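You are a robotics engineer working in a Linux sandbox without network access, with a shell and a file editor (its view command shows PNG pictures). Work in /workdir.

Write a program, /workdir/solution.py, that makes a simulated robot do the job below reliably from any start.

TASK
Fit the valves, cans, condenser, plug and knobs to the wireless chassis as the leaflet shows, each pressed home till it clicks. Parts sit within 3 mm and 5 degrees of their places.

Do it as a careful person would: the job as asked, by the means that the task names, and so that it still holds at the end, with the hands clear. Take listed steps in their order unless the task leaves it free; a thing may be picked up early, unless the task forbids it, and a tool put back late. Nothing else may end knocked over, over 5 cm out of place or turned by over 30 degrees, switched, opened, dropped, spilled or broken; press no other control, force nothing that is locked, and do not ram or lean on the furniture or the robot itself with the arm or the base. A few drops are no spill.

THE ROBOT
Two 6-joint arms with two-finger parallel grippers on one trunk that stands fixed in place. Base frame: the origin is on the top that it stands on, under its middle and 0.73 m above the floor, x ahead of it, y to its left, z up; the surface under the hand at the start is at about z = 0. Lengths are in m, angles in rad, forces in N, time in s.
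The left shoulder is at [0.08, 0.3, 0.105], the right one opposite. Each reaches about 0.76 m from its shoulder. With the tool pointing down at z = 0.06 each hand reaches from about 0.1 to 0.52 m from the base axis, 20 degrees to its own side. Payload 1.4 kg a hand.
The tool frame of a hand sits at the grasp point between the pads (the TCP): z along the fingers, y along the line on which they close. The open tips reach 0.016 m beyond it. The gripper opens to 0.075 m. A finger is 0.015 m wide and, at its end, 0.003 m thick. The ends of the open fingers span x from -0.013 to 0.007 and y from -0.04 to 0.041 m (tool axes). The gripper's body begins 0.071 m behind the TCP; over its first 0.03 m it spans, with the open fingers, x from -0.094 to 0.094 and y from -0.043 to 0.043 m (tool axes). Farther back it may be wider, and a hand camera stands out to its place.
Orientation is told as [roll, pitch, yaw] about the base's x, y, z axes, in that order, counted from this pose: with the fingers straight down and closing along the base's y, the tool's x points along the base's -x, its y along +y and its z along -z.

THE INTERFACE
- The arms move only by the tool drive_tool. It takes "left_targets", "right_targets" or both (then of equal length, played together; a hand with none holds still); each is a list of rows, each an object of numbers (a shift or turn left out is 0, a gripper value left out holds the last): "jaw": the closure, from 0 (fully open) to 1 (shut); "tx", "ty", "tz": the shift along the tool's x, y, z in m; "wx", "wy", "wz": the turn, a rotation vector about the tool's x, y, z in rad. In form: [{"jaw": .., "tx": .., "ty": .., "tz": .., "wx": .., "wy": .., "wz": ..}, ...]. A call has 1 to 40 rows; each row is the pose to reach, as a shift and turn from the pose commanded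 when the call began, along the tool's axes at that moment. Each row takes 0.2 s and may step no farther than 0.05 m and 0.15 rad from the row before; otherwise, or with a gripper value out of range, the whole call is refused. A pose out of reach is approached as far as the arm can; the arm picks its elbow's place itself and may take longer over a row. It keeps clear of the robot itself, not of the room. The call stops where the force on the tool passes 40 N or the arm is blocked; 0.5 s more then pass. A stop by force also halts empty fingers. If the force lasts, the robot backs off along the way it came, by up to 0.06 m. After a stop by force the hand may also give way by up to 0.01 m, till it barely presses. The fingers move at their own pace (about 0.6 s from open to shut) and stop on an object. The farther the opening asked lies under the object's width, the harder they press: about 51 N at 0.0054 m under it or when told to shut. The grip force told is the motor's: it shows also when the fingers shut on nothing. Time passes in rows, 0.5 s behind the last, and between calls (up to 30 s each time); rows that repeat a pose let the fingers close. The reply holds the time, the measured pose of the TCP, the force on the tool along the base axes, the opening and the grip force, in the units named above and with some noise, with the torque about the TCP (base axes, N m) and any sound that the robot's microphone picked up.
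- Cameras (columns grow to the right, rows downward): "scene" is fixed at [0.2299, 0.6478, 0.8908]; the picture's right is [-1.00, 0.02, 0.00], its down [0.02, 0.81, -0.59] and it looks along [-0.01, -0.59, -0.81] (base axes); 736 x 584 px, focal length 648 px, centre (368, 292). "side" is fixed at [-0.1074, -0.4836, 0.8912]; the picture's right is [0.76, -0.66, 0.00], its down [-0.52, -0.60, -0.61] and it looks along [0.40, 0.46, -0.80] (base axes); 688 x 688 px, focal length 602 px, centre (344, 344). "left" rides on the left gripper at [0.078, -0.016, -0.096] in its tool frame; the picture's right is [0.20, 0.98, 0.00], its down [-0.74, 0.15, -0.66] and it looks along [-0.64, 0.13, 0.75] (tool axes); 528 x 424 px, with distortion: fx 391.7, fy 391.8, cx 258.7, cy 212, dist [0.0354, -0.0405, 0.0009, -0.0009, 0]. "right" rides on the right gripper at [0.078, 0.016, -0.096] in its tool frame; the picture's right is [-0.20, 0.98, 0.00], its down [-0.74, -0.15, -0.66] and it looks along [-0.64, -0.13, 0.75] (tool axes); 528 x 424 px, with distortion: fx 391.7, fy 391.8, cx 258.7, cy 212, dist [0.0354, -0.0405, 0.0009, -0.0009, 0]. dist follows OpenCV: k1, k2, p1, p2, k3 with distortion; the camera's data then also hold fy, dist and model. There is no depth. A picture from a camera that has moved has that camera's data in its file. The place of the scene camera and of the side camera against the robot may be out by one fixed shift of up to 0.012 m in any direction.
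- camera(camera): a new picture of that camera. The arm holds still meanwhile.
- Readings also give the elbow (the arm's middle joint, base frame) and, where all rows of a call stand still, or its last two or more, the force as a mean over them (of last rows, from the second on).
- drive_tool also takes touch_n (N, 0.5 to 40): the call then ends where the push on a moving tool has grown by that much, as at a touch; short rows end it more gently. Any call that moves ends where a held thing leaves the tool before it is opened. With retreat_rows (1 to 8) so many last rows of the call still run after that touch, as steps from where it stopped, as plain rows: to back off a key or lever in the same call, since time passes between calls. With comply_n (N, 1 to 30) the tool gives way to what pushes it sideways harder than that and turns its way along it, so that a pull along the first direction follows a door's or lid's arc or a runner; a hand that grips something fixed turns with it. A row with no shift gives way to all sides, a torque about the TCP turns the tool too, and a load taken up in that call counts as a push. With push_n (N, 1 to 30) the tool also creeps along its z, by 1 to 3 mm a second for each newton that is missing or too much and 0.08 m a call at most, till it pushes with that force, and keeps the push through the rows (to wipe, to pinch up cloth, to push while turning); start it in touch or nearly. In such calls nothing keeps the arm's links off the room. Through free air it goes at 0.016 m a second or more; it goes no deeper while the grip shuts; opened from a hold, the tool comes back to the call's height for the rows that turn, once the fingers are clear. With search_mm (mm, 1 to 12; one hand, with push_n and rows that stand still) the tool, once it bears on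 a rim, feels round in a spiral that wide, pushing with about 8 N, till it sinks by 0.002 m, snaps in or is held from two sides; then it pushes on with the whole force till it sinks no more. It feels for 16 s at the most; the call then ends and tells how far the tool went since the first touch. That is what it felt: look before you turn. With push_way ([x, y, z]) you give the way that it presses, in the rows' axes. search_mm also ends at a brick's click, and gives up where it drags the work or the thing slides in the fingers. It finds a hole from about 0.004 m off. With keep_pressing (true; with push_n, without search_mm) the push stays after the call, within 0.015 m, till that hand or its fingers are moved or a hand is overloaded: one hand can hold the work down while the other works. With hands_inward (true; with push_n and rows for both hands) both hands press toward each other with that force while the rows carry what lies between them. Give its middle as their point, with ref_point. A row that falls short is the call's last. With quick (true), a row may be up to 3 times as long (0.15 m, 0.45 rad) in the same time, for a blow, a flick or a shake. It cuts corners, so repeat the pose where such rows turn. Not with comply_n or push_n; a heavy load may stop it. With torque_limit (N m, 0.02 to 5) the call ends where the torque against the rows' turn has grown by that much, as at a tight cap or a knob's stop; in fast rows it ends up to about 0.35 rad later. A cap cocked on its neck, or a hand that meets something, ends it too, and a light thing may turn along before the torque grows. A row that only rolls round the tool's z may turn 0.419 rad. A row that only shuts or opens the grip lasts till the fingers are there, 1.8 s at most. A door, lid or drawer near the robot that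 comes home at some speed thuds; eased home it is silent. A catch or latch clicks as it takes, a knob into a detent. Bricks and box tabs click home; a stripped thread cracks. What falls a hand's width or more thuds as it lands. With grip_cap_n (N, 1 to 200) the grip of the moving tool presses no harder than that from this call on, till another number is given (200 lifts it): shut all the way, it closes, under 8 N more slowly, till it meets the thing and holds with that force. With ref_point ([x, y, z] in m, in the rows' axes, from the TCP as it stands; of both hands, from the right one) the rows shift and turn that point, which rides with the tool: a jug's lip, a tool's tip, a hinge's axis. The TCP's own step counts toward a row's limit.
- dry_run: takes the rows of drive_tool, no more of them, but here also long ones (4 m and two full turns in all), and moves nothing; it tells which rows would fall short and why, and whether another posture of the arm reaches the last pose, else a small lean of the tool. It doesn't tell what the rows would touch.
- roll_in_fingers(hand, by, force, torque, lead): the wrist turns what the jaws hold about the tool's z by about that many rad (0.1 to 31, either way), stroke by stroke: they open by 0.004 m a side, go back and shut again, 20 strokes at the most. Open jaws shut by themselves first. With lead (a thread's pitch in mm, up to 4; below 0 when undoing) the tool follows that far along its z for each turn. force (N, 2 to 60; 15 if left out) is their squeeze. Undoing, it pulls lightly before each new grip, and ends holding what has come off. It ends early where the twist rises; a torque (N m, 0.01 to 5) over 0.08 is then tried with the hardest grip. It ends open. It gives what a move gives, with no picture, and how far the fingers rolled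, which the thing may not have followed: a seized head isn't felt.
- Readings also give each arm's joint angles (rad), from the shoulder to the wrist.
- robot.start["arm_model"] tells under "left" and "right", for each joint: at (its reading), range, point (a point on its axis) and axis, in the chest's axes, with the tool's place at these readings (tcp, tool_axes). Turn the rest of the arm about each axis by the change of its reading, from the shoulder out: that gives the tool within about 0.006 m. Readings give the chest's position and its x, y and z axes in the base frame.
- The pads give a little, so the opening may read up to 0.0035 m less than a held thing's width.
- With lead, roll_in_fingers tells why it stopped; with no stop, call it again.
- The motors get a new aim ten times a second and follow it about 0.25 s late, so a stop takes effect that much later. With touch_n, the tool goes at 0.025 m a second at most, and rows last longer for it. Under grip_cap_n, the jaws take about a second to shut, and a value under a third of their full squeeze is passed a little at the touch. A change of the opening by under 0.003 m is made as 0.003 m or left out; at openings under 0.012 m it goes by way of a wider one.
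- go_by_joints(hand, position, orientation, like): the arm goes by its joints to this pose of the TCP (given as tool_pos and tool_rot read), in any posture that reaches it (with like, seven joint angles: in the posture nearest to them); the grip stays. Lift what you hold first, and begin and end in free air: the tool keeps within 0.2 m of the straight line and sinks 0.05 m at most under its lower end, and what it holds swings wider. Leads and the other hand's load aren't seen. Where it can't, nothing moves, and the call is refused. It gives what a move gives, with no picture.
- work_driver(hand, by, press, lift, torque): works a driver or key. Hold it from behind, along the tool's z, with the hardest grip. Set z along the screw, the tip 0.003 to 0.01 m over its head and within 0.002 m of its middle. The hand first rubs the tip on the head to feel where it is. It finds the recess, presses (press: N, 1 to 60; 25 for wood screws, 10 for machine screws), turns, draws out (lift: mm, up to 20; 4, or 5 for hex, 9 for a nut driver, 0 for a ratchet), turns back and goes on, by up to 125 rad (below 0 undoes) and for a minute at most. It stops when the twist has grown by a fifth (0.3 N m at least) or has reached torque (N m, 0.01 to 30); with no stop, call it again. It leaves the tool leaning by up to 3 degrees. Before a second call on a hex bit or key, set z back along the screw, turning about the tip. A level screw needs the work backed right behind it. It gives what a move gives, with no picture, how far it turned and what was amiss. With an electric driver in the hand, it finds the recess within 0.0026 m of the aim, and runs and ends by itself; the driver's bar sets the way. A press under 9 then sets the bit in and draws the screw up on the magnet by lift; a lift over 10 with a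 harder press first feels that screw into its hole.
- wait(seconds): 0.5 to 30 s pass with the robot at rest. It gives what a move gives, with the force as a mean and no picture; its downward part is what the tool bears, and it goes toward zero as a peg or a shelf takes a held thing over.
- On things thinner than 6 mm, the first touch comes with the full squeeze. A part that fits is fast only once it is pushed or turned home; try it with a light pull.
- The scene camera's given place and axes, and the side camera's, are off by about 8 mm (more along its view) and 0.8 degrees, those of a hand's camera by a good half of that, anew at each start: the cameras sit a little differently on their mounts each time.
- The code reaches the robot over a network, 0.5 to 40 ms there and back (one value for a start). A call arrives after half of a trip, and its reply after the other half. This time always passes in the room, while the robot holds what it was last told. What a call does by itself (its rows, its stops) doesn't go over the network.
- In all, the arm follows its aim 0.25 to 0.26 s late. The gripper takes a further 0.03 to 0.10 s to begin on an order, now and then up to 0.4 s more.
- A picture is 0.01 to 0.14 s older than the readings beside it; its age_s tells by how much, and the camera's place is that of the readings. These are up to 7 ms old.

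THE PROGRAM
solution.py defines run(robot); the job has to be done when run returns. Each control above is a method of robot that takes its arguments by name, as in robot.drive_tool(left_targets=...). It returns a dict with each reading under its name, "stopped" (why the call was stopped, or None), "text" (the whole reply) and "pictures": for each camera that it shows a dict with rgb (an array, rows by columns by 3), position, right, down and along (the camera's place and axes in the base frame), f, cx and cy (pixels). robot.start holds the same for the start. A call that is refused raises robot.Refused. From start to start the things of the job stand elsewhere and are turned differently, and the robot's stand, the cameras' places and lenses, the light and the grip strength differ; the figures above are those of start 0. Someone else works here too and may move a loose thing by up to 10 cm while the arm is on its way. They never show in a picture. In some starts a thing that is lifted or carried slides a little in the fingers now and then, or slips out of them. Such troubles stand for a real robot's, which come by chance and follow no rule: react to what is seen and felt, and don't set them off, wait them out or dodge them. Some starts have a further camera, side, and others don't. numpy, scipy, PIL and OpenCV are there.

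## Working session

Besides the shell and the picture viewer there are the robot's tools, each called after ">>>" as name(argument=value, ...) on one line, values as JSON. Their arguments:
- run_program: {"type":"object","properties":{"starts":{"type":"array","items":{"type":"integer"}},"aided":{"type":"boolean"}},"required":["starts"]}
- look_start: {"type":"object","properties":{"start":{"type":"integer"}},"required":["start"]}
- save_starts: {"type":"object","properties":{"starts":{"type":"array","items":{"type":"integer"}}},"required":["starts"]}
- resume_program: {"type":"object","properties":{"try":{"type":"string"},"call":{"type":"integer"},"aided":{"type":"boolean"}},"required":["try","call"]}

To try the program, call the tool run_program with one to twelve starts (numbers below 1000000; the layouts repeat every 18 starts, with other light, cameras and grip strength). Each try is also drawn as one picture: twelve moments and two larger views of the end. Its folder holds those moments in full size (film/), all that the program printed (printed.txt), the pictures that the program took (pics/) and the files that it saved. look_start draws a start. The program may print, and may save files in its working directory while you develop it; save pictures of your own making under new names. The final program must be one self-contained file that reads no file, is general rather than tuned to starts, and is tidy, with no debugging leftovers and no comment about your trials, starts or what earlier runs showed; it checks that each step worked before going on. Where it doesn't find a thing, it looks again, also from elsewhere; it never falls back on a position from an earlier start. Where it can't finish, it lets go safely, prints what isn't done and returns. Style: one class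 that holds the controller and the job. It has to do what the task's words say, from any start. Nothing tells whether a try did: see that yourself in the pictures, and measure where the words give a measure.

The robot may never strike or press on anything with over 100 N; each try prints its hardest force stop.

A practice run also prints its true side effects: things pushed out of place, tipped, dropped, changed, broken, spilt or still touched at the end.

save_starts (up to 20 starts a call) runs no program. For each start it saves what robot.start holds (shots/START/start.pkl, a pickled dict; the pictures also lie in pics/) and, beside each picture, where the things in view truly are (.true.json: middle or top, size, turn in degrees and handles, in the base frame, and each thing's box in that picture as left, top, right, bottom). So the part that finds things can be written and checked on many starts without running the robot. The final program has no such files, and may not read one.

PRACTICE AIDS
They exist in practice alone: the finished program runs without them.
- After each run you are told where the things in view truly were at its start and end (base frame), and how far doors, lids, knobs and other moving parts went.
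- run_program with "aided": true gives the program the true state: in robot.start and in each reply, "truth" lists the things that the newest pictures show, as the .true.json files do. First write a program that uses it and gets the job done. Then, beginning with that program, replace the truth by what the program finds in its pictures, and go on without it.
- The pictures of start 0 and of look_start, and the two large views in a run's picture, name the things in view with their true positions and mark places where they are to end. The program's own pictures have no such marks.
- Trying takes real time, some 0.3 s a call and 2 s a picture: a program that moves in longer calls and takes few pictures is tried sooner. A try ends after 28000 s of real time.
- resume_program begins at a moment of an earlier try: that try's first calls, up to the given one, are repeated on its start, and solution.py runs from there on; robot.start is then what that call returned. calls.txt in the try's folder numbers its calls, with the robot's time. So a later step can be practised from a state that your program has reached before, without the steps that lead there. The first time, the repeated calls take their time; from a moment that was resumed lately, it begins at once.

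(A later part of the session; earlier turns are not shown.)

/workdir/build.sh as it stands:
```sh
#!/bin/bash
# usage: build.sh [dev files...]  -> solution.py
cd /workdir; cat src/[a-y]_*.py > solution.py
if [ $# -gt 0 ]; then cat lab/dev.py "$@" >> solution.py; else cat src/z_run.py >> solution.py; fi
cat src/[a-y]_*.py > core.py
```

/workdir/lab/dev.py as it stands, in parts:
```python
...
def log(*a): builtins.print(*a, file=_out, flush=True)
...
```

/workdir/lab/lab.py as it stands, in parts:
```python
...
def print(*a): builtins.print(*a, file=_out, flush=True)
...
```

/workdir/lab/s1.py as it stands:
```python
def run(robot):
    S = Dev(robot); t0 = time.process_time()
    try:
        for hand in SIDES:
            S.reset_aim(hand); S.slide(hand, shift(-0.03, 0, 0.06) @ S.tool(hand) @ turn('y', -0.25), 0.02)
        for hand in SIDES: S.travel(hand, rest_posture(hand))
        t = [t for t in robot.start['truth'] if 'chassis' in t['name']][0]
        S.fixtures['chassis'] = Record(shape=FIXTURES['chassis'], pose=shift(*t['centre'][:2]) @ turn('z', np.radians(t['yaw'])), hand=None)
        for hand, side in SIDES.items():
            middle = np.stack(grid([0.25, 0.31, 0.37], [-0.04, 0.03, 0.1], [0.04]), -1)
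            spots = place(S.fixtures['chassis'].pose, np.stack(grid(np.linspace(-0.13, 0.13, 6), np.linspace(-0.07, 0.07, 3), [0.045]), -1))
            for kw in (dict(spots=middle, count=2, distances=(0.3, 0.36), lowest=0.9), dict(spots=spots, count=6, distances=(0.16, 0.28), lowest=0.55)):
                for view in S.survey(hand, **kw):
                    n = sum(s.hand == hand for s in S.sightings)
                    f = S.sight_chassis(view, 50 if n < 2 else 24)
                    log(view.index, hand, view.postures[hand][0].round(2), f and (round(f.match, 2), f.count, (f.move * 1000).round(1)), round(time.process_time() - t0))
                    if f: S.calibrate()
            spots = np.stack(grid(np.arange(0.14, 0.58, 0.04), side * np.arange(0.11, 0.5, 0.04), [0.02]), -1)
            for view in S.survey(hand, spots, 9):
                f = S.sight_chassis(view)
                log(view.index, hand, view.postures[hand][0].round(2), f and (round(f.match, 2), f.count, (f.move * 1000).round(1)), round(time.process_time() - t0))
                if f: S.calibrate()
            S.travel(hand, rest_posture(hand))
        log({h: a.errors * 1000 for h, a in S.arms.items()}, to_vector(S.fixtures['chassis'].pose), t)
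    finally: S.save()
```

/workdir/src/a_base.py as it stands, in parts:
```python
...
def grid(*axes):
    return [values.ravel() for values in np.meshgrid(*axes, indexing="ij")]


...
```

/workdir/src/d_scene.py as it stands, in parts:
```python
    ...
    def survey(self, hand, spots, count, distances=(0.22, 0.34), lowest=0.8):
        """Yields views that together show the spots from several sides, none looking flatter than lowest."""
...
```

```bash
cd /workdir; cat runs/015_start0/out.txt; ls runs/015_start0 runs/015_start0/pics | head -30; grep -n "X5" -A6 lab/lab.py | head -20; cat tools_m.py
```

```text
0 left [-0.14  0.05  1.74  1.4  -0.83 -0.82] (np.float64(0.99), 1145, array([ -4.3,   2.8,   4.2,  20.1,  28.6, -20.1])) 0
1 left [-0.97 -0.08  1.76  0.97 -0.02 -1.97] (np.float64(0.99), 1211, array([-2.7,  4.8,  1.3, 25.9, 15.6, -9.7])) 1
2 left [-0.4  -0.13  1.93  1.05 -0.56 -0.82] (np.float64(0.98), 1141, array([ 0.2,  0.3, -0. ,  6.7, -0.9, -6.7])) 1
3 left [-0.51 -0.08  1.82  1.29 -0.05  1.51] (np.float64(0.98), 963, array([  1.5,  -2.1,   1.5, -15.5,  -3.7,  -7.9])) 1
4 left [-1.05  0.11  1.6   1.14  0.19 -1.41] (np.float64(0.98), 1094, array([-1. , -1.1, -0. , -8.9,  3.8, -6.4])) 1
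5 left [-0.47  0.2   1.83  0.78 -0.82 -1.92] (np.float64(0.99), 1048, array([ 0.1, -0.7, -0.3, -3.3,  1.1,  4.3])) 2
6 left [-0.52  0.36  1.31  1.3  -0.37  0.9 ] (np.float64(0.97), 982, array([ 1.7, -1. , -1. , -8.1, -8.2,  1. ])) 2
7 left [-1.15  0.08  1.83  1.39  0.68  1.9 ] (np.float64(0.99), 760, array([-0.3, -0.8,  1.3,  3.5,  2.3,  4.6])) 2
8 left [-0.07 -0.61  2.06  1.35  0.06  1.36] (np.float64(0.98), 722, array([-1.3,  0.1,  2. , -0.6,  4.2, -1. ])) 2
9 left [-0.07 -0.22  1.8   1.45  0.06 -0.88] None 2
10 left [ 0.69  0.27  1.77  1.22 -1.04 -1.57] (np.float64(0.98), 543, array([-0.8, -0.3, -3.5, -0.4, -7.2, -2.2])) 2
11 left [ 0.18 -0.4   2.21  1.16 -0.58 -1.87] (np.float64(1.01), 203, array([  1.2,   4.3,   2.1,  27.8, -11. ,  -9. ])) 3
12 left [-0.36  0.05  1.84  1.27  0.88  1.88] None 3
13 left [ 1.3  -0.32  2.14  1.4  -0.48 -1.19] None 3
14 left [ 0.19  0.04  1.7   1.41 -0.26  1.09] (np.float64(0.95), 218, array([-0. , -1.2,  2.8, -7.6, -7.8,  4.5])) 3
15 left [-0.54  0.1   1.63  1.27  0.04 -1.27] (np.float64(0.98), 592, array([-0.2,  0. ,  0. , -2.1,  9.6, -3.4])) 3
16 left [-0.02 -0.19  1.93  1.43 -0.54 -0.22] (np.float64(0.98), 846, array([-0.4, -0.4, -0.4,  3.6,  1.1,  2.1])) 3
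17 right [0.77 0.14 1.29 1.46 0.31 0.98] (np.float64(0.99), 1057, array([ -4.1,  -3.1,  -1.2, -15.6,  12.8, -11.3])) 3
18 right [ 1.03 -0.07  1.54  1.37 -0.23 -1.13] (np.float64(0.99), 1051, array([ -0.7,   7.7,   2.6,  34.7,   5.6, -10.5])) 4
19 right [0.33 0.24 1.59 1.25 0.7  0.52] (np.float64(0.98), 1240, array([  1. ,  -1.4,   0. , -13.2,  -9.3,   4.7])) 4
20 right [ 1.29  0.16  1.51  1.2  -0.28  1.8 ] (np.float64(0.97), 1131, array([ 0.5,  3.8,  2.6, 14.8, -0.8,  0.2])) 5
21 right [ 1.13  0.18  1.69  1.24 -0.54 -1.8 ] (np.float64(0.99), 970, array([ 1.3, -0.3,  0.7,  2. , -7.4, -7.7])) 5
22 right [ 1.03 -0.44  2.17  0.8  -0.05  1.71] (np.float64(0.98), 1149, array([ 0.5,  0.2, -0.6, -0.5,  2.2, -8. ])) 5
23 right [ 0.93 -0.55  2.21  0.97 -0.1  -1.7 ] (np.float64(0.98), 1110, array([-0.5, -0.3, -0.4, -0.2,  3.1, -4.1])) 6
24 right [ 1.22  0.62  0.91  1.4  -0.07 -0.71] (np.float64(0.98), 449, array([-0.1,  0.4, -0.2,  3.8, -7.5,  3.5])) 6
25 right [-0.35  0.21  1.52  1.35  0.24 -1.2 ] None 6
26 right [ 0.36 -0.6   1.97  1.29  0.18  1.76] (np.float64(0.99), 364, array([-4.2,  1.4,  0.6, 16.9, 12.1,  2.8])) 6
27 right [-1.11 -0.53  2.08  1.41  0.51  1.68] None 6
28 right [ 0.09  0.19  1.5   1.34 -0.17  0.72] None 6
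29 right [ 0.88 -0.29  2.03  1.15 -0.62 -1.58] (np.float64(1.0), 463, array([-0.5,  0.9, -0.9,  1.9, -1.8, -8.9])) 6
30 right [ 0.84  0.06  1.63  1.17 -0.26  1.85] (np.float64(0.98), 789, array([ 0.2,  0.5,  1.1, -0.3, -5.3,  7.3])) 7
31 right [-0.64  0.34  1.27  1.32  0.49  1.94] None 7
32 right [-0.78 -0.66  2.2   1.31 -0.17 -1.88] None 7
33 right [ 0.62 -0.68  2.12  1.39  0.09  0.99] (np.float64(0.98), 479, array([ 0.4, -0.9, -1. ,  2.4, -5.9, -2.3])) 7
{'left': array([-19.1765,  13.0583, -11.4451, -12.225 ,  20.6726,  -1.4218,   0.2836,   3.0655,  -7.6183,   1.846 ,  -3.4787,  -3.1477,  -2.7478,   1.9064,  -4.3106,   4.6108, -21.7358,  -4.6742]), 'right': array([-11.5116,  -0.0832,   0.0511,  44.4147,  -0.0752,  15.7178,   1.947 ,  -2.0646,  -7.5329,  -4.184 ,  -2.7103,  -2.4047,   2.7484,  -1.9069,  -2.0235, -15.4356,  -9.0495,  -2.8495])} [ 0.3257  0.0025  0.     -0.     -0.     -1.5874] {'name': 'wireless chassis', 'centre': [0.33, 0.005, 0.04], 'size': [0.3, 0.19, 0.08], 'yaw': -90.0, 'tilt': 0, 'foot_top_z': [0.0, 0.08]}
runs/015_start0:
calls.txt
film
film.png
log.pkl
out.txt
pics
printed.txt
solution.py

runs/015_start0/pics:
000_left.json
000_left.png
000_right.json
000_right.png
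000_scene.json
000_scene.png
000_side.json
000_side.png
010_left.json
010_left.png
013_left.json
013_left.png
015_left.json
015_left.png
019_left.json
019_left.png
023_left.json
023_left.png
026_left.json
4:X5 = {'left': np.array([-0.0021,  0.0072, -0.0028, -0.0151,  0.0199, -0.002 ,  0.0029,  0.0001, -0.0088,  0.0039, -0.0042, -0.004 , -0.003 , -0.002 , -0.0057,  0.006 , -0.0229, -0.0009]), 'right': np.array([ 0.0006, -0.0013,  0.0038,  0.0482, -0.0016,  0.0191,  0.0066,  0.0035, -0.0043, -0.0036, -0.0028, -0.0024,  0.0125, -0.0016, -0.0048, -0.0078, -0.0108,  0.0003])}
5-CH0 = shift(0.33, 0.005, 0) @ turn("z", -np.pi / 2)
6-SG = np.array([1, 1, -1, 1, 1, 1])
7-class Lab:
8-    def __init__(s, robot):
9-        s.robot = robot; s.LOG = []; s.q = {}; s.aim = {}; s.T = {}
10-        s.note(robot.start)
--
19:    def base(s, h): return arm_base(h) @ from_vector(X5[h][12:18])
20:    def tool(s, h, q=None): return s.base(h) @ arm_frames((s.q[h] if q is None else q) + X5[h][:6])[3]
21-    def ik(s, h, pose):
22-        q, m = solve_joints(inverse(s.base(h)) @ pose)
23-        assert np.all(m > 0), (q, m)
24:        return q - X5[h][:6]
25-    def go(s, h, q):
26-        T = arm_base(h) @ arm_frames(q)[3]
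27-        r = s.robot.go_by_joints(hand=h, position=T[:3, 3].tolist(), orientation=Rotation.from_matrix(T[:3, :3] @ DOWN[:3, :3].T).as_euler('xyz').tolist())
28-        s.aim[h] = q; s.note(r); return r
29-    def rows(s, h, Q, jaw=None, **kw):
30-        V = to_vector(inverse(arm_frames(s.aim[h])[3]) @ arm_frames(np.array(Q))[3])
import cv2, numpy as np, sys, os
def montage(files, cols, out, scale=1.0, labels=None):
    ims=[]
    for i,f in enumerate(files):
        im=cv2.imread(f) if isinstance(f,str) else f.copy()
        if scale!=1: im=cv2.resize(im,None,fx=scale,fy=scale,interpolation=cv2.INTER_AREA if scale<1 else cv2.INTER_CUBIC)
        if labels: cv2.putText(im,str(labels[i]),(4,18),cv2.FONT_HERSHEY_SIMPLEX,0.6,(0,255,255),2)
        ims.append(im)
    h=max(i.shape[0] for i in ims); w=max(i.shape[1] for i in ims)
    rows=(len(ims)+cols-1)//cols
    M=np.zeros((rows*h,cols*w,3),np.uint8)
    for k,im in enumerate(ims):
        M[(k//cols)*h:(k//cols)*h+im.shape[0],(k%cols)*w:(k%cols)*w+im.shape[1]]=im
    cv2.imwrite(out,M)
```

View /workdir/runs/015_start0/film.png

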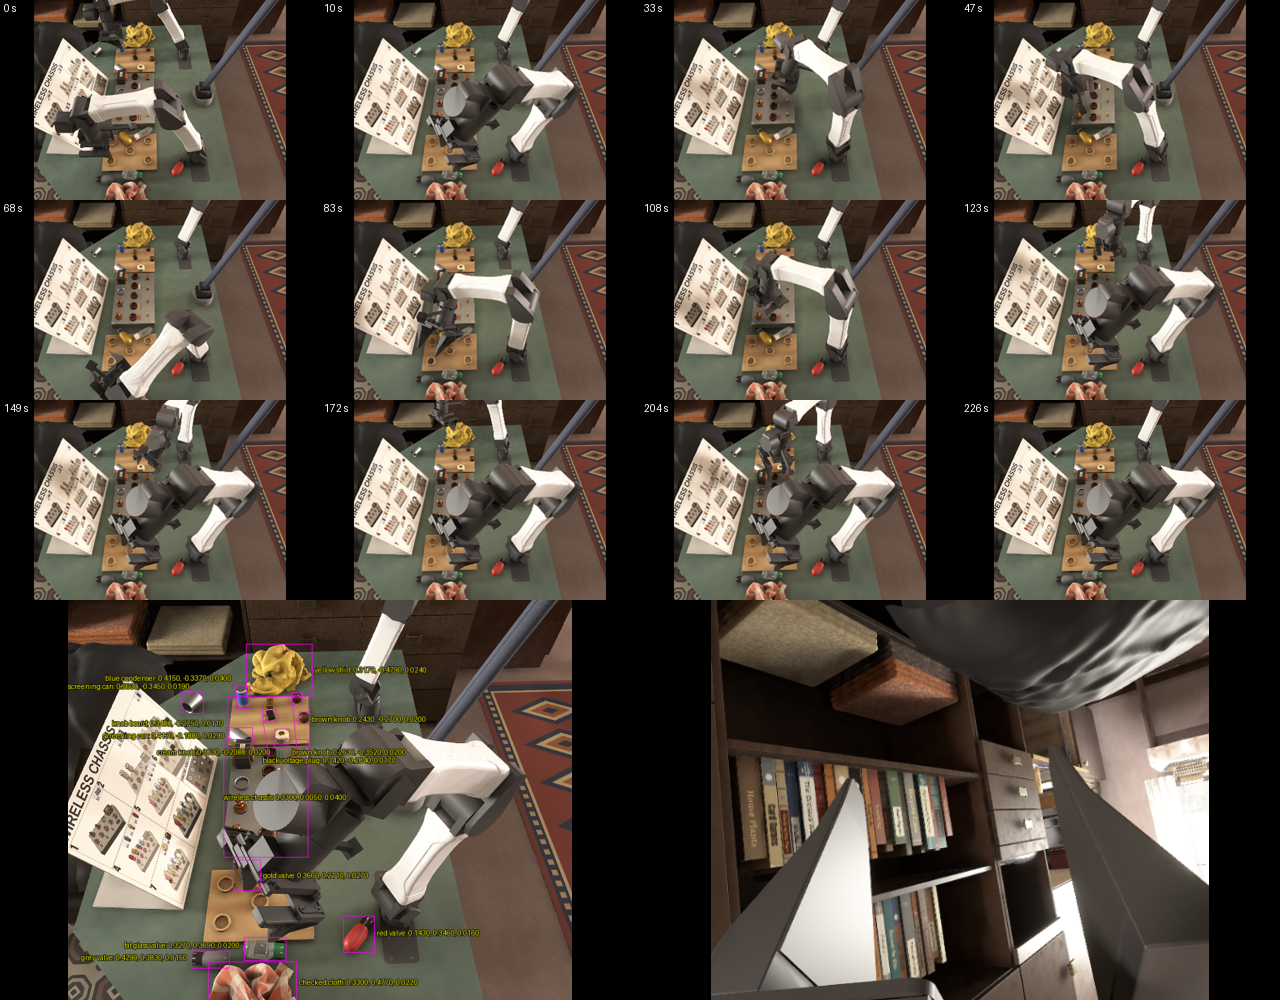

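```bash
cd /workdir; python3 - <<'E'
s=open('lab/s1.py').read()
s=s.replace("""            spots = np.stack(grid(np.arange(0.14""","""            for view in S.survey(hand, np.stack(grid([0.5, 0.6], np.linspace(-0.2, 0.3, 6), [0.05, 0.2]), -1), 2, (0.35, 0.5), 0.1): log(view.index, hand, 'leaflet')
            spots = np.stack(grid(np.arange(0.14""")
open('lab/s1.py','w').write(s)
E
./build.sh lab/s1.py; timeout 300 python3 lab/mock.py; grep -c leaflet /tmp/mock/out.txt
```

```text
ok 108 calls
4
```

>>> run_program(starts=[1,2,3,4,5,6,7,8,9], aided=true)

```text
start 1: the program ran to its end; ended at 243 s after 109 calls; force stops 0; side effects: none; picture: runs/016_start1/film.png
truly, at the start (base frame, m): wireless chassis middle [0.26, 0.02, 0.04], turned -91.0 degrees; red valve middle [0.362, 0.31, 0.025], turned 89.0 degrees; gold valve middle [0.415, 0.228, 0.053], turned -90.0 degrees; grey valve middle [0.415, 0.312, 0.044], turned -90.0 degrees; slim glass valve middle [0.265, 0.228, 0.054], turned -90.0 degrees; fat glass valve middle [0.315, 0.375, 0.02], turned 91.0 degrees; screening can middle [0.415, -0.213, 0.036], turned -90.0 degrees; screening can middle [0.493, -0.335, 0.019], turned -67.0 degrees; blue condenser middle [0.39, -0.342, 0.025], turned 31.0 degrees; brown knob middle [0.263, -0.351, 0.02], turned 10.0 degrees; cream knob middle [0.332, -0.171, 0.017], turned 128.0 degrees; brown knob middle [0.337, -0.278, 0.02], turned -117.0 degrees; black voltage plug middle [0.458, -0.367, 0.014], turned 139.0 degrees; valve board middle [0.34, 0.27, 0.01], turned -90.0 degrees; knob board middle [0.34, -0.275, 0.011], turned -90.0 degrees; checked cloth middle [0.329, 0.478, 0.022], its own corners [[0.297, 0.389, 0.001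], [0.413, 0.452, 0.001], [0.427, 0.479, 0.001], [0.192, 0.529, 0.001]], 28% lying open
truly, at the end (base frame, m): wireless chassis middle [0.26, 0.02, 0.04], turned -91.0 degrees; red valve middle [0.362, 0.31, 0.025], turned 89.0 degrees; gold valve middle [0.415, 0.228, 0.053], turned -90.0 degrees; grey valve middle [0.415, 0.312, 0.044], turned -90.0 degrees; slim glass valve middle [0.265, 0.228, 0.054], turned -90.0 degrees; fat glass valve middle [0.315, 0.375, 0.02], turned 91.0 degrees; screening can middle [0.415, -0.213, 0.036], turned -90.0 degrees; screening can middle [0.493, -0.335, 0.019], turned -67.0 degrees; blue condenser middle [0.39, -0.342, 0.025], turned 31.0 degrees; brown knob middle [0.263, -0.351, 0.02], turned 10.0 degrees; cream knob middle [0.332, -0.171, 0.017], turned 128.0 degrees; brown knob middle [0.337, -0.278, 0.02], turned -117.0 degrees; black voltage plug middle [0.458, -0.367, 0.014], turned 139.0 degrees; checked cloth middle [0.329, 0.478, 0.022], its own corners [[0.297, 0.389, 0.001], [0.413, 0.452, 0.001], [0.427, 0.479, 0.001], [0.192, 0.529, 0.001]], 28% lying open; yellow shirt middle [0.317, -0.479, 0.024], its own corners (two of the hem, then the upper outer ends) [[0.221, -0.466, 0.005], [0.403, -0.391, 0.003], [0.36, -0.454, 0.008], [0.323, -0.534, 0.003]], the middle of its top edge [0.293, -0.413, 0.001], 20% lying open; valve board middle [0.34, 0.27, 0.01], turned -90.0 degrees

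start 2: the program ran to its end; ended at 226 s after 105 calls; force stops 0; side effects: none; picture: runs/016_start2/film.png
truly, at the start (base frame, m): wireless chassis middle [0.33, 0.005, 0.04], turned -90.0 degrees; red valve middle [0.288, 0.332, 0.025], turned -77.0 degrees; gold valve middle [0.433, 0.232, 0.053], turned -84.0 degrees; grey valve middle [0.424, 0.315, 0.044], turned -84.0 degrees; slim glass valve middle [0.374, 0.19, 0.024], turned 60.0 degrees; fat glass valve middle [0.353, 0.337, 0.03], turned 175.0 degrees; screening can middle [0.388, -0.164, 0.019], turned 91.0 degrees; screening can middle [0.415, -0.275, 0.036], turned -90.0 degrees; blue condenser middle [0.404, -0.327, 0.025], turned 146.0 degrees; brown knob middle [0.22, -0.238, 0.016], turned 47.0 degrees; cream knob middle [0.355, -0.249, 0.02], turned -173.0 degrees; brown knob middle [0.32, -0.306, 0.02], turned -123.0 degrees; black voltage plug middle [0.275, -0.352, 0.017], turned -37.0 degrees; valve board middle [0.354, 0.265, 0.01], turned -84.0 degrees; knob board middle [0.34, -0.275, 0.011], turned -90.0 degrees; checked cloth middle [0.329, 0.477, 0.022], its own corners [[0.297, 0.388, 0.001], [0.413, 0.452, 0.001], [0.427, 0.48, 0.001], [0.192, 0.529, 0.001]], 28% lying open
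truly, at the end (base frame, m): wireless chassis middle [0.33, 0.005, 0.04], turned -90.0 degrees; red valve middle [0.288, 0.332, 0.025], turned -77.0 degrees; gold valve middle [0.433, 0.232, 0.053], turned -84.0 degrees; grey valve middle [0.424, 0.315, 0.044], turned -84.0 degrees; slim glass valve middle [0.374, 0.19, 0.024], turned 60.0 degrees; fat glass valve middle [0.353, 0.337, 0.03], turned 175.0 degrees; screening can middle [0.388, -0.164, 0.019], turned 91.0 degrees; screening can middle [0.415, -0.275, 0.036], turned -90.0 degrees; blue condenser middle [0.404, -0.327, 0.025], turned 146.0 degrees; brown knob middle [0.22, -0.238, 0.016], turned 47.0 degrees; cream knob middle [0.355, -0.249, 0.02], turned -173.0 degrees; brown knob middle [0.32, -0.306, 0.02], turned -123.0 degrees; black voltage plug middle [0.275, -0.352, 0.017], turned -37.0 degrees; yellow shirt middle [0.317, -0.479, 0.024], its own corners (two of the hem, then the upper outer ends) [[0.221, -0.466, 0.005], [0.403, -0.391, 0.003], [0.36, -0.454, 0.008], [0.323, -0.534, 0.003]], the middle of its top edge [0.293, -0.413, 0.001], 20% lying open; checked cloth middle [0.329, 0.477, 0.022], its own corners [[0.297, 0.388, 0.001], [0.413, 0.452, 0.001], [0.427, 0.48, 0.001], [0.192, 0.529, 0.001]], 28% lying open; knob board middle [0.34, -0.275, 0.011], turned -90.0 degrees

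start 3: the program ran to its end; ended at 228 s after 105 calls; force stops 0; side effects: none; picture: runs/016_start3/film.png
truly, at the start (base frame, m): wireless chassis middle [0.31, 0.01, 0.04], turned 153.0 degrees; red valve middle [0.204, 0.354, 0.015], turned 120.0 degrees; gold valve middle [0.415, 0.228, 0.053], turned -90.0 degrees; grey valve middle [0.415, 0.312, 0.044], turned -90.0 degrees; slim glass valve middle [0.308, 0.193, 0.025], turned 101.0 degrees; fat glass valve middle [0.34, 0.27, 0.05], turned -90.0 degrees; screening can middle [0.426, -0.183, 0.029], turned -38.0 degrees; screening can middle [0.392, -0.295, 0.029], turned -34.0 degrees; blue condenser middle [0.475, -0.33, 0.02], turned 1.0 degrees; brown knob middle [0.265, -0.225, 0.02], turned -90.0 degrees; cream knob middle [0.33, -0.186, 0.02], turned 26.0 degrees; brown knob middle [0.253, -0.29, 0.02], turned 88.0 degrees; black voltage plug middle [0.272, -0.173, 0.01], turned 180.0 degrees; valve board middle [0.34, 0.27, 0.01], turned -90.0 degrees; knob board middle [0.34, -0.275, 0.011], turned -90.0 degrees; checked cloth middle [0.329, 0.477, 0.022], its own corners [[0.297, 0.388, 0.001], [0.413, 0.452, 0.001], [0.427, 0.48, 0.001], [0.192, 0.529, 0.001]], 28% lying open
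truly, at the end (base frame, m): wireless chassis middle [0.31, 0.01, 0.04], turned 153.0 degrees; red valve middle [0.204, 0.354, 0.015], turned 120.0 degrees; gold valve middle [0.415, 0.228, 0.053], turned -90.0 degrees; grey valve middle [0.415, 0.312, 0.044], turned -90.0 degrees; slim glass valve middle [0.308, 0.193, 0.025], turned 101.0 degrees; fat glass valve middle [0.34, 0.27, 0.05], turned -90.0 degrees; screening can middle [0.426, -0.183, 0.029], turned -38.0 degrees; screening can middle [0.392, -0.295, 0.029], turned -34.0 degrees; blue condenser middle [0.475, -0.33, 0.02], turned 1.0 degrees; brown knob middle [0.265, -0.225, 0.02], turned -90.0 degrees; cream knob middle [0.33, -0.186, 0.02], turned 26.0 degrees; brown knob middle [0.253, -0.29, 0.02], turned 88.0 degrees; black voltage plug middle [0.272, -0.173, 0.01], turned 180.0 degrees; checked cloth middle [0.329, 0.477, 0.022], its own corners [[0.297, 0.388, 0.001], [0.413, 0.452, 0.001], [0.427, 0.48, 0.001], [0.192, 0.529, 0.001]], 28% lying open; yellow shirt middle [0.317, -0.479, 0.024], its own corners (two of the hem, then the upper outer ends) [[0.221, -0.466, 0.005], [0.403, -0.391, 0.003], [0.36, -0.454, 0.008], [0.323, -0.534, 0.003]], the middle of its top edge [0.293, -0.413, 0.001], 20% lying open; valve board middle [0.34, 0.27, 0.01], turned -90.0 degrees

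start 4: the program ran to its end; ended at 209 s after 102 calls; force stops 0; side effects: none; picture: runs/016_start4/film.png
truly, at the start (base frame, m): wireless chassis middle [0.296, 0.018, 0.04], turned 13.0 degrees; red valve middle [0.414, 0.385, 0.016], turned 111.0 degrees; gold valve middle [0.431, 0.241, 0.053], turned -88.0 degrees; grey valve middle [0.333, 0.348, 0.025], turned -73.0 degrees; slim glass valve middle [0.198, 0.319, 0.014], turned 175.0 degrees; fat glass valve middle [0.382, 0.213, 0.03], turned 41.0 degrees; screening can middle [0.324, -0.202, 0.029], turned -109.0 degrees; screening can middle [0.463, -0.331, 0.025], turned 37.0 degrees; blue condenser middle [0.475, -0.271, 0.02], turned -32.0 degrees; brown knob middle [0.447, -0.204, 0.02], turned 139.0 degrees; cream knob middle [0.34, -0.255, 0.02], turned -90.0 degrees; brown knob middle [0.294, -0.333, 0.02], turned -27.0 degrees; black voltage plug middle [0.24, -0.217, 0.017], turned 61.0 degrees; valve board middle [0.355, 0.28, 0.01], turned -88.0 degrees; knob board middle [0.34, -0.275, 0.011], turned -90.0 degrees; checked cloth middle [0.329, 0.477, 0.022], its own corners [[0.297, 0.388, 0.001], [0.412, 0.454, 0.001], [0.427, 0.48, 0.001], [0.192, 0.529, 0.001]], 28% lying open
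truly, at the end (base frame, m): wireless chassis middle [0.296, 0.018, 0.04], turned 13.0 degrees; red valve middle [0.414, 0.385, 0.016], turned 111.0 degrees; gold valve middle [0.431, 0.241, 0.053], turned -88.0 degrees; grey valve middle [0.333, 0.348, 0.025], turned -73.0 degrees; slim glass valve middle [0.198, 0.319, 0.014], turned 175.0 degrees; fat glass valve middle [0.382, 0.213, 0.03], turned 41.0 degrees; screening can middle [0.324, -0.202, 0.029], turned -109.0 degrees; screening can middle [0.463, -0.331, 0.025], turned 37.0 degrees; blue condenser middle [0.475, -0.271, 0.02], turned -32.0 degrees; brown knob middle [0.447, -0.204, 0.02], turned 139.0 degrees; cream knob middle [0.34, -0.255, 0.02], turned -90.0 degrees; brown knob middle [0.294, -0.333, 0.02], turned -27.0 degrees; black voltage plug middle [0.24, -0.217, 0.017], turned 61.0 degrees; yellow shirt middle [0.317, -0.479, 0.024], its own corners (two of the hem, then the upper outer ends) [[0.221, -0.466, 0.005], [0.403, -0.391, 0.003], [0.36, -0.454, 0.008], [0.323, -0.534, 0.003]], the middle of its top edge [0.293, -0.413, 0.001], 20% lying open; checked cloth middle [0.329, 0.477, 0.022], its own corners [[0.297, 0.388, 0.001], [0.412, 0.454, 0.001], [0.427, 0.48, 0.001], [0.192, 0.529, 0.001]], 28% lying open; knob board middle [0.34, -0.275, 0.011], turned -90.0 degrees

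start 5: the program ran to its end; ended at 230 s after 108 calls; force stops 0; side effects: none; picture: runs/016_start5/film.png
truly, at the start (base frame, m): wireless chassis middle [0.308, -0.033, 0.04], turned -169.0 degrees; red valve middle [0.304, 0.392, 0.016], turned 93.0 degrees; gold valve middle [0.387, 0.388, 0.016], turned -101.0 degrees; grey valve middle [0.436, 0.268, 0.044], turned -103.0 degrees; slim glass valve middle [0.237, 0.207, 0.024], turned -19.0 degrees; fat glass valve middle [0.309, 0.183, 0.03], turned -11.0 degrees; screening can middle [0.415, -0.213, 0.036], turned -90.0 degrees; screening can middle [0.471, -0.234, 0.019], turned 94.0 degrees; blue condenser middle [0.431, -0.334, 0.025], turned 38.0 degrees; brown knob middle [0.275, -0.183, 0.02], turned 93.0 degrees; cream knob middle [0.34, -0.255, 0.02], turned -90.0 degrees; brown knob middle [0.263, -0.272, 0.02], turned -143.0 degrees; black voltage plug middle [0.242, -0.358, 0.017], turned 179.0 degrees; valve board middle [0.354, 0.244, 0.01], turned -103.0 degrees; knob board middle [0.34, -0.275, 0.011], turned -90.0 degrees; checked cloth middle [0.329, 0.478, 0.022], its own corners [[0.297, 0.388, 0.001], [0.413, 0.452, 0.001], [0.427, 0.48, 0.001], [0.192, 0.529, 0.001]], 28% lying open
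truly, at the end (base frame, m): wireless chassis middle [0.308, -0.033, 0.04], turned -169.0 degrees; red valve middle [0.304, 0.392, 0.016], turned 93.0 degrees; gold valve middle [0.387, 0.388, 0.016], turned -101.0 degrees; grey valve middle [0.436, 0.268, 0.044], turned -103.0 degrees; slim glass valve middle [0.237, 0.207, 0.024], turned -19.0 degrees; fat glass valve middle [0.309, 0.183, 0.03], turned -11.0 degrees; screening can middle [0.415, -0.213, 0.036], turned -90.0 degrees; screening can middle [0.471, -0.234, 0.019], turned 94.0 degrees; blue condenser middle [0.431, -0.334, 0.025], turned 38.0 degrees; brown knob middle [0.275, -0.183, 0.02], turned 93.0 degrees; cream knob middle [0.34, -0.255, 0.02], turned -90.0 degrees; brown knob middle [0.263, -0.272, 0.02], turned -143.0 degrees; black voltage plug middle [0.242, -0.358, 0.017], turned 179.0 degrees; checked cloth middle [0.329, 0.478, 0.022], its own corners [[0.297, 0.388, 0.001], [0.413, 0.452, 0.001], [0.427, 0.48, 0.001], [0.192, 0.529, 0.001]], 28% lying open; yellow shirt middle [0.317, -0.479, 0.024], its own corners (two of the hem, then the upper outer ends) [[0.221, -0.466, 0.005], [0.403, -0.391, 0.003], [0.36, -0.454, 0.008], [0.323, -0.534, 0.003]], the middle of its top edge [0.293, -0.413, 0.001], 20% lying open; knob board middle [0.34, -0.275, 0.011], turned -90.0 degrees

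start 6: the program ran to its end; ended at 214 s after 101 calls; force stops 0; side effects: none; picture: runs/016_start6/film.png
truly, at the start (base frame, m): wireless chassis middle [0.373, 0.011, 0.04], turned -92.0 degrees; red valve middle [0.233, 0.357, 0.02], turned -170.0 degrees; gold valve middle [0.337, 0.327, 0.027], turned -31.0 degrees; grey valve middle [0.433, 0.31, 0.044], turned -93.0 degrees; slim glass valve middle [0.279, 0.235, 0.054], turned -93.0 degrees; fat glass valve middle [0.369, 0.229, 0.029], turned -102.0 degrees; screening can middle [0.405, -0.189, 0.029], turned -56.0 degrees; screening can middle [0.415, -0.275, 0.036], turned -90.0 degrees; blue condenser middle [0.475, -0.254, 0.015], turned -89.0 degrees; brown knob middle [0.268, -0.167, 0.013], turned -178.0 degrees; cream knob middle [0.316, -0.229, 0.02], turned -113.0 degrees; brown knob middle [0.265, -0.305, 0.02], turned -90.0 degrees; black voltage plug middle [0.312, -0.348, 0.017], turned 75.0 degrees; valve board middle [0.356, 0.272, 0.01], turned -93.0 degrees; knob board middle [0.34, -0.275, 0.011], turned -90.0 degrees; checked cloth middle [0.329, 0.477, 0.022], its own corners [[0.297, 0.388, 0.001], [0.413, 0.452, 0.001], [0.427, 0.48, 0.001], [0.192, 0.529, 0.001]], 28% lying open
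truly, at the end (base frame, m): wireless chassis middle [0.373, 0.011, 0.04], turned -92.0 degrees; red valve middle [0.233, 0.357, 0.02], turned -170.0 degrees; gold valve middle [0.337, 0.327, 0.027], turned -31.0 degrees; grey valve middle [0.433, 0.31, 0.044], turned -93.0 degrees; slim glass valve middle [0.279, 0.235, 0.054], turned -93.0 degrees; fat glass valve middle [0.369, 0.229, 0.029], turned -102.0 degrees; screening can middle [0.405, -0.189, 0.029], turned -56.0 degrees; screening can middle [0.415, -0.275, 0.036], turned -90.0 degrees; blue condenser middle [0.475, -0.254, 0.015], turned -89.0 degrees; brown knob middle [0.268, -0.167, 0.013], turned -178.0 degrees; cream knob middle [0.316, -0.229, 0.02], turned -113.0 degrees; brown knob middle [0.265, -0.305, 0.02], turned -90.0 degrees; black voltage plug middle [0.312, -0.348, 0.017], turned 75.0 degrees; yellow shirt middle [0.317, -0.479, 0.024], its own corners (two of the hem, then the upper outer ends) [[0.221, -0.466, 0.005], [0.403, -0.391, 0.003], [0.36, -0.454, 0.008], [0.323, -0.534, 0.003]], the middle of its top edge [0.293, -0.413, 0.001], 20% lying open; checked cloth middle [0.329, 0.477, 0.022], its own corners [[0.297, 0.388, 0.001], [0.413, 0.452, 0.001], [0.427, 0.48, 0.001], [0.192, 0.529, 0.001]], 28% lying open; knob board middle [0.34, -0.275, 0.011], turned -90.0 degrees

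start 7: the program ran to its end; ended at 236 s after 107 calls; force stops 0; side effects: none; picture: runs/016_start7/film.png
truly, at the start (base frame, m): wireless chassis middle [0.308, -0.009, 0.04], turned -165.0 degrees; red valve middle [0.352, 0.317, 0.025], turned -99.0 degrees; gold valve middle [0.41, 0.236, 0.053], turned -90.0 degrees; grey valve middle [0.41, 0.32, 0.044], turned -90.0 degrees; slim glass valve middle [0.303, 0.217, 0.024], turned -3.0 degrees; fat glass valve middle [0.229, 0.252, 0.03], turned -26.0 degrees; screening can middle [0.419, -0.182, 0.028], turned 135.0 degrees; screening can middle [0.418, -0.329, 0.029], turned 179.0 degrees; blue condenser middle [0.477, -0.34, 0.02], turned -49.0 degrees; brown knob middle [0.219, -0.261, 0.015], turned 85.0 degrees; cream knob middle [0.303, -0.19, 0.02], turned 159.0 degrees; brown knob middle [0.265, -0.305, 0.02], turned -90.0 degrees; black voltage plug middle [0.374, -0.337, 0.017], turned -172.0 degrees; valve board middle [0.335, 0.278, 0.01], turned -90.0 degrees; knob board middle [0.34, -0.275, 0.011], turned -90.0 degrees; checked cloth middle [0.329, 0.477, 0.022], its own corners [[0.297, 0.388, 0.001], [0.413, 0.452, 0.001], [0.427, 0.48, 0.001], [0.192, 0.529, 0.001]], 28% lying open
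truly, at the end (base frame, m): wireless chassis middle [0.308, -0.009, 0.04], turned -165.0 degrees; red valve middle [0.352, 0.317, 0.025], turned -99.0 degrees; gold valve middle [0.41, 0.236, 0.053], turned -90.0 degrees; grey valve middle [0.41, 0.32, 0.044], turned -90.0 degrees; slim glass valve middle [0.303, 0.217, 0.024], turned -3.0 degrees; fat glass valve middle [0.229, 0.252, 0.03], turned -26.0 degrees; screening can middle [0.419, -0.182, 0.028], turned 135.0 degrees; screening can middle [0.418, -0.329, 0.029], turned 179.0 degrees; blue condenser middle [0.477, -0.34, 0.02], turned -49.0 degrees; brown knob middle [0.219, -0.261, 0.015], turned 85.0 degrees; cream knob middle [0.303, -0.19, 0.02], turned 159.0 degrees; brown knob middle [0.265, -0.305, 0.02], turned -90.0 degrees; black voltage plug middle [0.374, -0.337, 0.017], turned -172.0 degrees; yellow shirt middle [0.317, -0.479, 0.024], its own corners (two of the hem, then the upper outer ends) [[0.221, -0.466, 0.005], [0.403, -0.391, 0.003], [0.36, -0.454, 0.008], [0.323, -0.534, 0.003]], the middle of its top edge [0.293, -0.413, 0.001], 20% lying open; checked cloth middle [0.329, 0.477, 0.022], its own corners [[0.297, 0.388, 0.001], [0.413, 0.452, 0.001], [0.427, 0.48, 0.001], [0.192, 0.529, 0.001]], 28% lying open; knob board middle [0.34, -0.275, 0.011], turned -90.0 degrees

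start 8: the program ran to its end; ended at 239 s after 106 calls; force stops 0; side effects: none; picture: runs/016_start8/film.png
truly, at the start (base frame, m): wireless chassis middle [0.33, 0.055, 0.04], turned -90.0 degrees; red valve middle [0.559, 0.386, 0.016], turned 9.0 degrees; gold valve middle [0.343, 0.259, 0.027], turned 160.0 degrees; grey valve middle [0.37, 0.384, 0.025], turned 101.0 degrees; slim glass valve middle [0.419, 0.32, 0.025], turned -63.0 degrees; fat glass valve middle [0.34, 0.332, 0.05], turned -98.0 degrees; screening can middle [0.415, -0.147, 0.029], turned 23.0 degrees; screening can middle [0.391, -0.23, 0.029], turned 38.0 degrees; blue condenser middle [0.503, -0.301, 0.015], turned -37.0 degrees; brown knob middle [0.235, -0.203, 0.02], turned 16.0 degrees; cream knob middle [0.325, -0.18, 0.02], turned -79.0 degrees; brown knob middle [0.25, -0.276, 0.02], turned 163.0 degrees; black voltage plug middle [0.34, -0.285, 0.026], turned -90.0 degrees; valve board middle [0.34, 0.332, 0.01], turned -98.0 degrees; knob board middle [0.34, -0.225, 0.011], turned -90.0 degrees; yellow shirt middle [0.317, -0.429, 0.024], its own corners (two of the hem, then the upper outer ends) [[0.221, -0.416, 0.005], [0.403, -0.341, 0.003], [0.36, -0.404, 0.008], [0.323, -0.484, 0.003]], the middle of its top edge [0.293, -0.363, 0.001], 20% lying open
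truly, at the end (base frame, m): wireless chassis middle [0.33, 0.055, 0.04], turned -90.0 degrees; red valve middle [0.559, 0.386, 0.016], turned 9.0 degrees; gold valve middle [0.343, 0.259, 0.027], turned 160.0 degrees; grey valve middle [0.37, 0.384, 0.025], turned 101.0 degrees; slim glass valve middle [0.419, 0.32, 0.025], turned -63.0 degrees; fat glass valve middle [0.34, 0.332, 0.05], turned -98.0 degrees; screening can middle [0.415, -0.147, 0.029], turned 23.0 degrees; screening can middle [0.391, -0.23, 0.029], turned 38.0 degrees; blue condenser middle [0.503, -0.301, 0.015], turned -37.0 degrees; brown knob middle [0.235, -0.203, 0.02], turned 16.0 degrees; cream knob middle [0.325, -0.18, 0.02], turned -79.0 degrees; brown knob middle [0.25, -0.276, 0.02], turned 163.0 degrees; black voltage plug middle [0.34, -0.285, 0.026], turned -90.0 degrees; yellow shirt middle [0.317, -0.429, 0.024], its own corners (two of the hem, then the upper outer ends) [[0.221, -0.416, 0.005], [0.403, -0.341, 0.003], [0.36, -0.404, 0.008], [0.323, -0.484, 0.003]], the middle of its top edge [0.293, -0.363, 0.001], 20% lying open; checked cloth middle [0.329, 0.527, 0.022], its own corners [[0.297, 0.438, 0.001], [0.413, 0.502, 0.001], [0.427, 0.53, 0.001], [0.192, 0.579, 0.001]], 28% lying open; valve board middle [0.34, 0.332, 0.01], turned -98.0 degrees

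start 9: the program ran to its end; ended at 239 s after 110 calls; force stops 0; side effects: none; picture: runs/016_start9/film.png
truly, at the start (base frame, m): wireless chassis middle [0.33, -0.045, 0.04], turned -90.0 degrees; red valve middle [0.266, 0.264, 0.049], turned -91.0 degrees; gold valve middle [0.414, 0.178, 0.053], turned -91.0 degrees; grey valve middle [0.416, 0.262, 0.044], turned -91.0 degrees; slim glass valve middle [0.309, 0.198, 0.025], turned 24.0 degrees; fat glass valve middle [0.331, 0.294, 0.03], turned -33.0 degrees; screening can middle [0.429, -0.225, 0.029], turned 72.0 degrees; screening can middle [0.548, -0.427, 0.019], turned 143.0 degrees; blue condenser middle [0.382, -0.389, 0.025], turned 169.0 degrees; brown knob middle [0.258, -0.243, 0.02], turned -54.0 degrees; cream knob middle [0.337, -0.285, 0.02], turned 133.0 degrees; brown knob middle [0.288, -0.345, 0.02], turned -149.0 degrees; black voltage plug middle [0.223, -0.371, 0.01], turned -90.0 degrees; knob board middle [0.34, -0.325, 0.011], turned -90.0 degrees; valve board middle [0.34, 0.221, 0.01], turned -91.0 degrees; checked cloth middle [0.329, 0.427, 0.022], its own corners [[0.297, 0.338, 0.001], [0.413, 0.402, 0.001], [0.427, 0.43, 0.001], [0.192, 0.479, 0.001]], 28% lying open
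truly, at the end (base frame, m): wireless chassis middle [0.33, -0.045, 0.04], turned -90.0 degrees; red valve middle [0.266, 0.264, 0.049], turned -91.0 degrees; gold valve middle [0.414, 0.178, 0.053], turned -91.0 degrees; grey valve middle [0.416, 0.262, 0.044], turned -91.0 degrees; slim glass valve middle [0.309, 0.198, 0.025], turned 24.0 degrees; fat glass valve middle [0.331, 0.294, 0.03], turned -33.0 degrees; screening can middle [0.429, -0.225, 0.029], turned 72.0 degrees; screening can middle [0.548, -0.427, 0.019], turned 143.0 degrees; blue condenser middle [0.382, -0.389, 0.025], turned 169.0 degrees; brown knob middle [0.258, -0.243, 0.02], turned -54.0 degrees; cream knob middle [0.337, -0.285, 0.02], turned 133.0 degrees; brown knob middle [0.288, -0.345, 0.02], turned -149.0 degrees; black voltage plug middle [0.223, -0.371, 0.01], turned -90.0 degrees; checked cloth middle [0.329, 0.427, 0.022], its own corners [[0.297, 0.338, 0.001], [0.413, 0.402, 0.001], [0.427, 0.43, 0.001], [0.192, 0.479, 0.001]], 28% lying open; yellow shirt middle [0.317, -0.529, 0.024], its own corners (two of the hem, then the upper outer ends) [[0.221, -0.516, 0.005], [0.403, -0.441, 0.003], [0.36, -0.504, 0.008], [0.323, -0.584, 0.003]], the middle of its top edge [0.293, -0.463, 0.001], 20% lying open; knob board middle [0.34, -0.325, 0.011], turned -90.0 degrees
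```

```bash
cd /workdir; for i in 1 2 3 4 5 6 7 8 9; do echo -n "$i: "; python3 - <<E
import re
L=open('runs/016_start$i/out.txt').read().split('\n')
m=[float(x) for x in re.findall(r'float64\(([\d.]+)\)','\n'.join(L))]
print(len(m), min(m), sum('!!' in l for l in L), [k for k in (0,1,19,20) if 'None' in L[k]], re.findall(r'\} (\[.*?\])',L[-2]))
E
done; du -sh runs; df -h /workdir | tail -1
```

```text
1: 23 0.91 0 [] ['[ 0.2591  0.0232  0.      0.      0.     -1.5602]']
2: 21 0.97 0 [] ['[ 0.3242  0.0051  0.     -0.     -0.     -1.5841]']
3: 21 0.96 0 [] ['[0.3047 0.0108 0.     0.     0.     2.6929]']
4: 22 0.94 0 [] ['[0.3049 0.0107 0.     0.     0.     0.1951]']
5: 21 0.95 0 [] ['[ 0.311  -0.0288  0.     -0.     -0.     -2.9368]']
6: 25 0.96 0 [] ['[ 0.3602  0.0062  0.     -0.     -0.     -1.613 ]']
7: 19 0.94 0 [] ['[ 0.3074 -0.014   0.     -0.     -0.     -2.8943]']
8: 23 0.95 0 [] ['[ 0.325   0.0566  0.      0.      0.     -1.5604]']
9: 23 0.97 0 [] ['[ 0.328  -0.0537  0.     -0.     -0.     -1.5934]']
315M	runs
/dev/vda        252G  1.9G   80G   3% /
```

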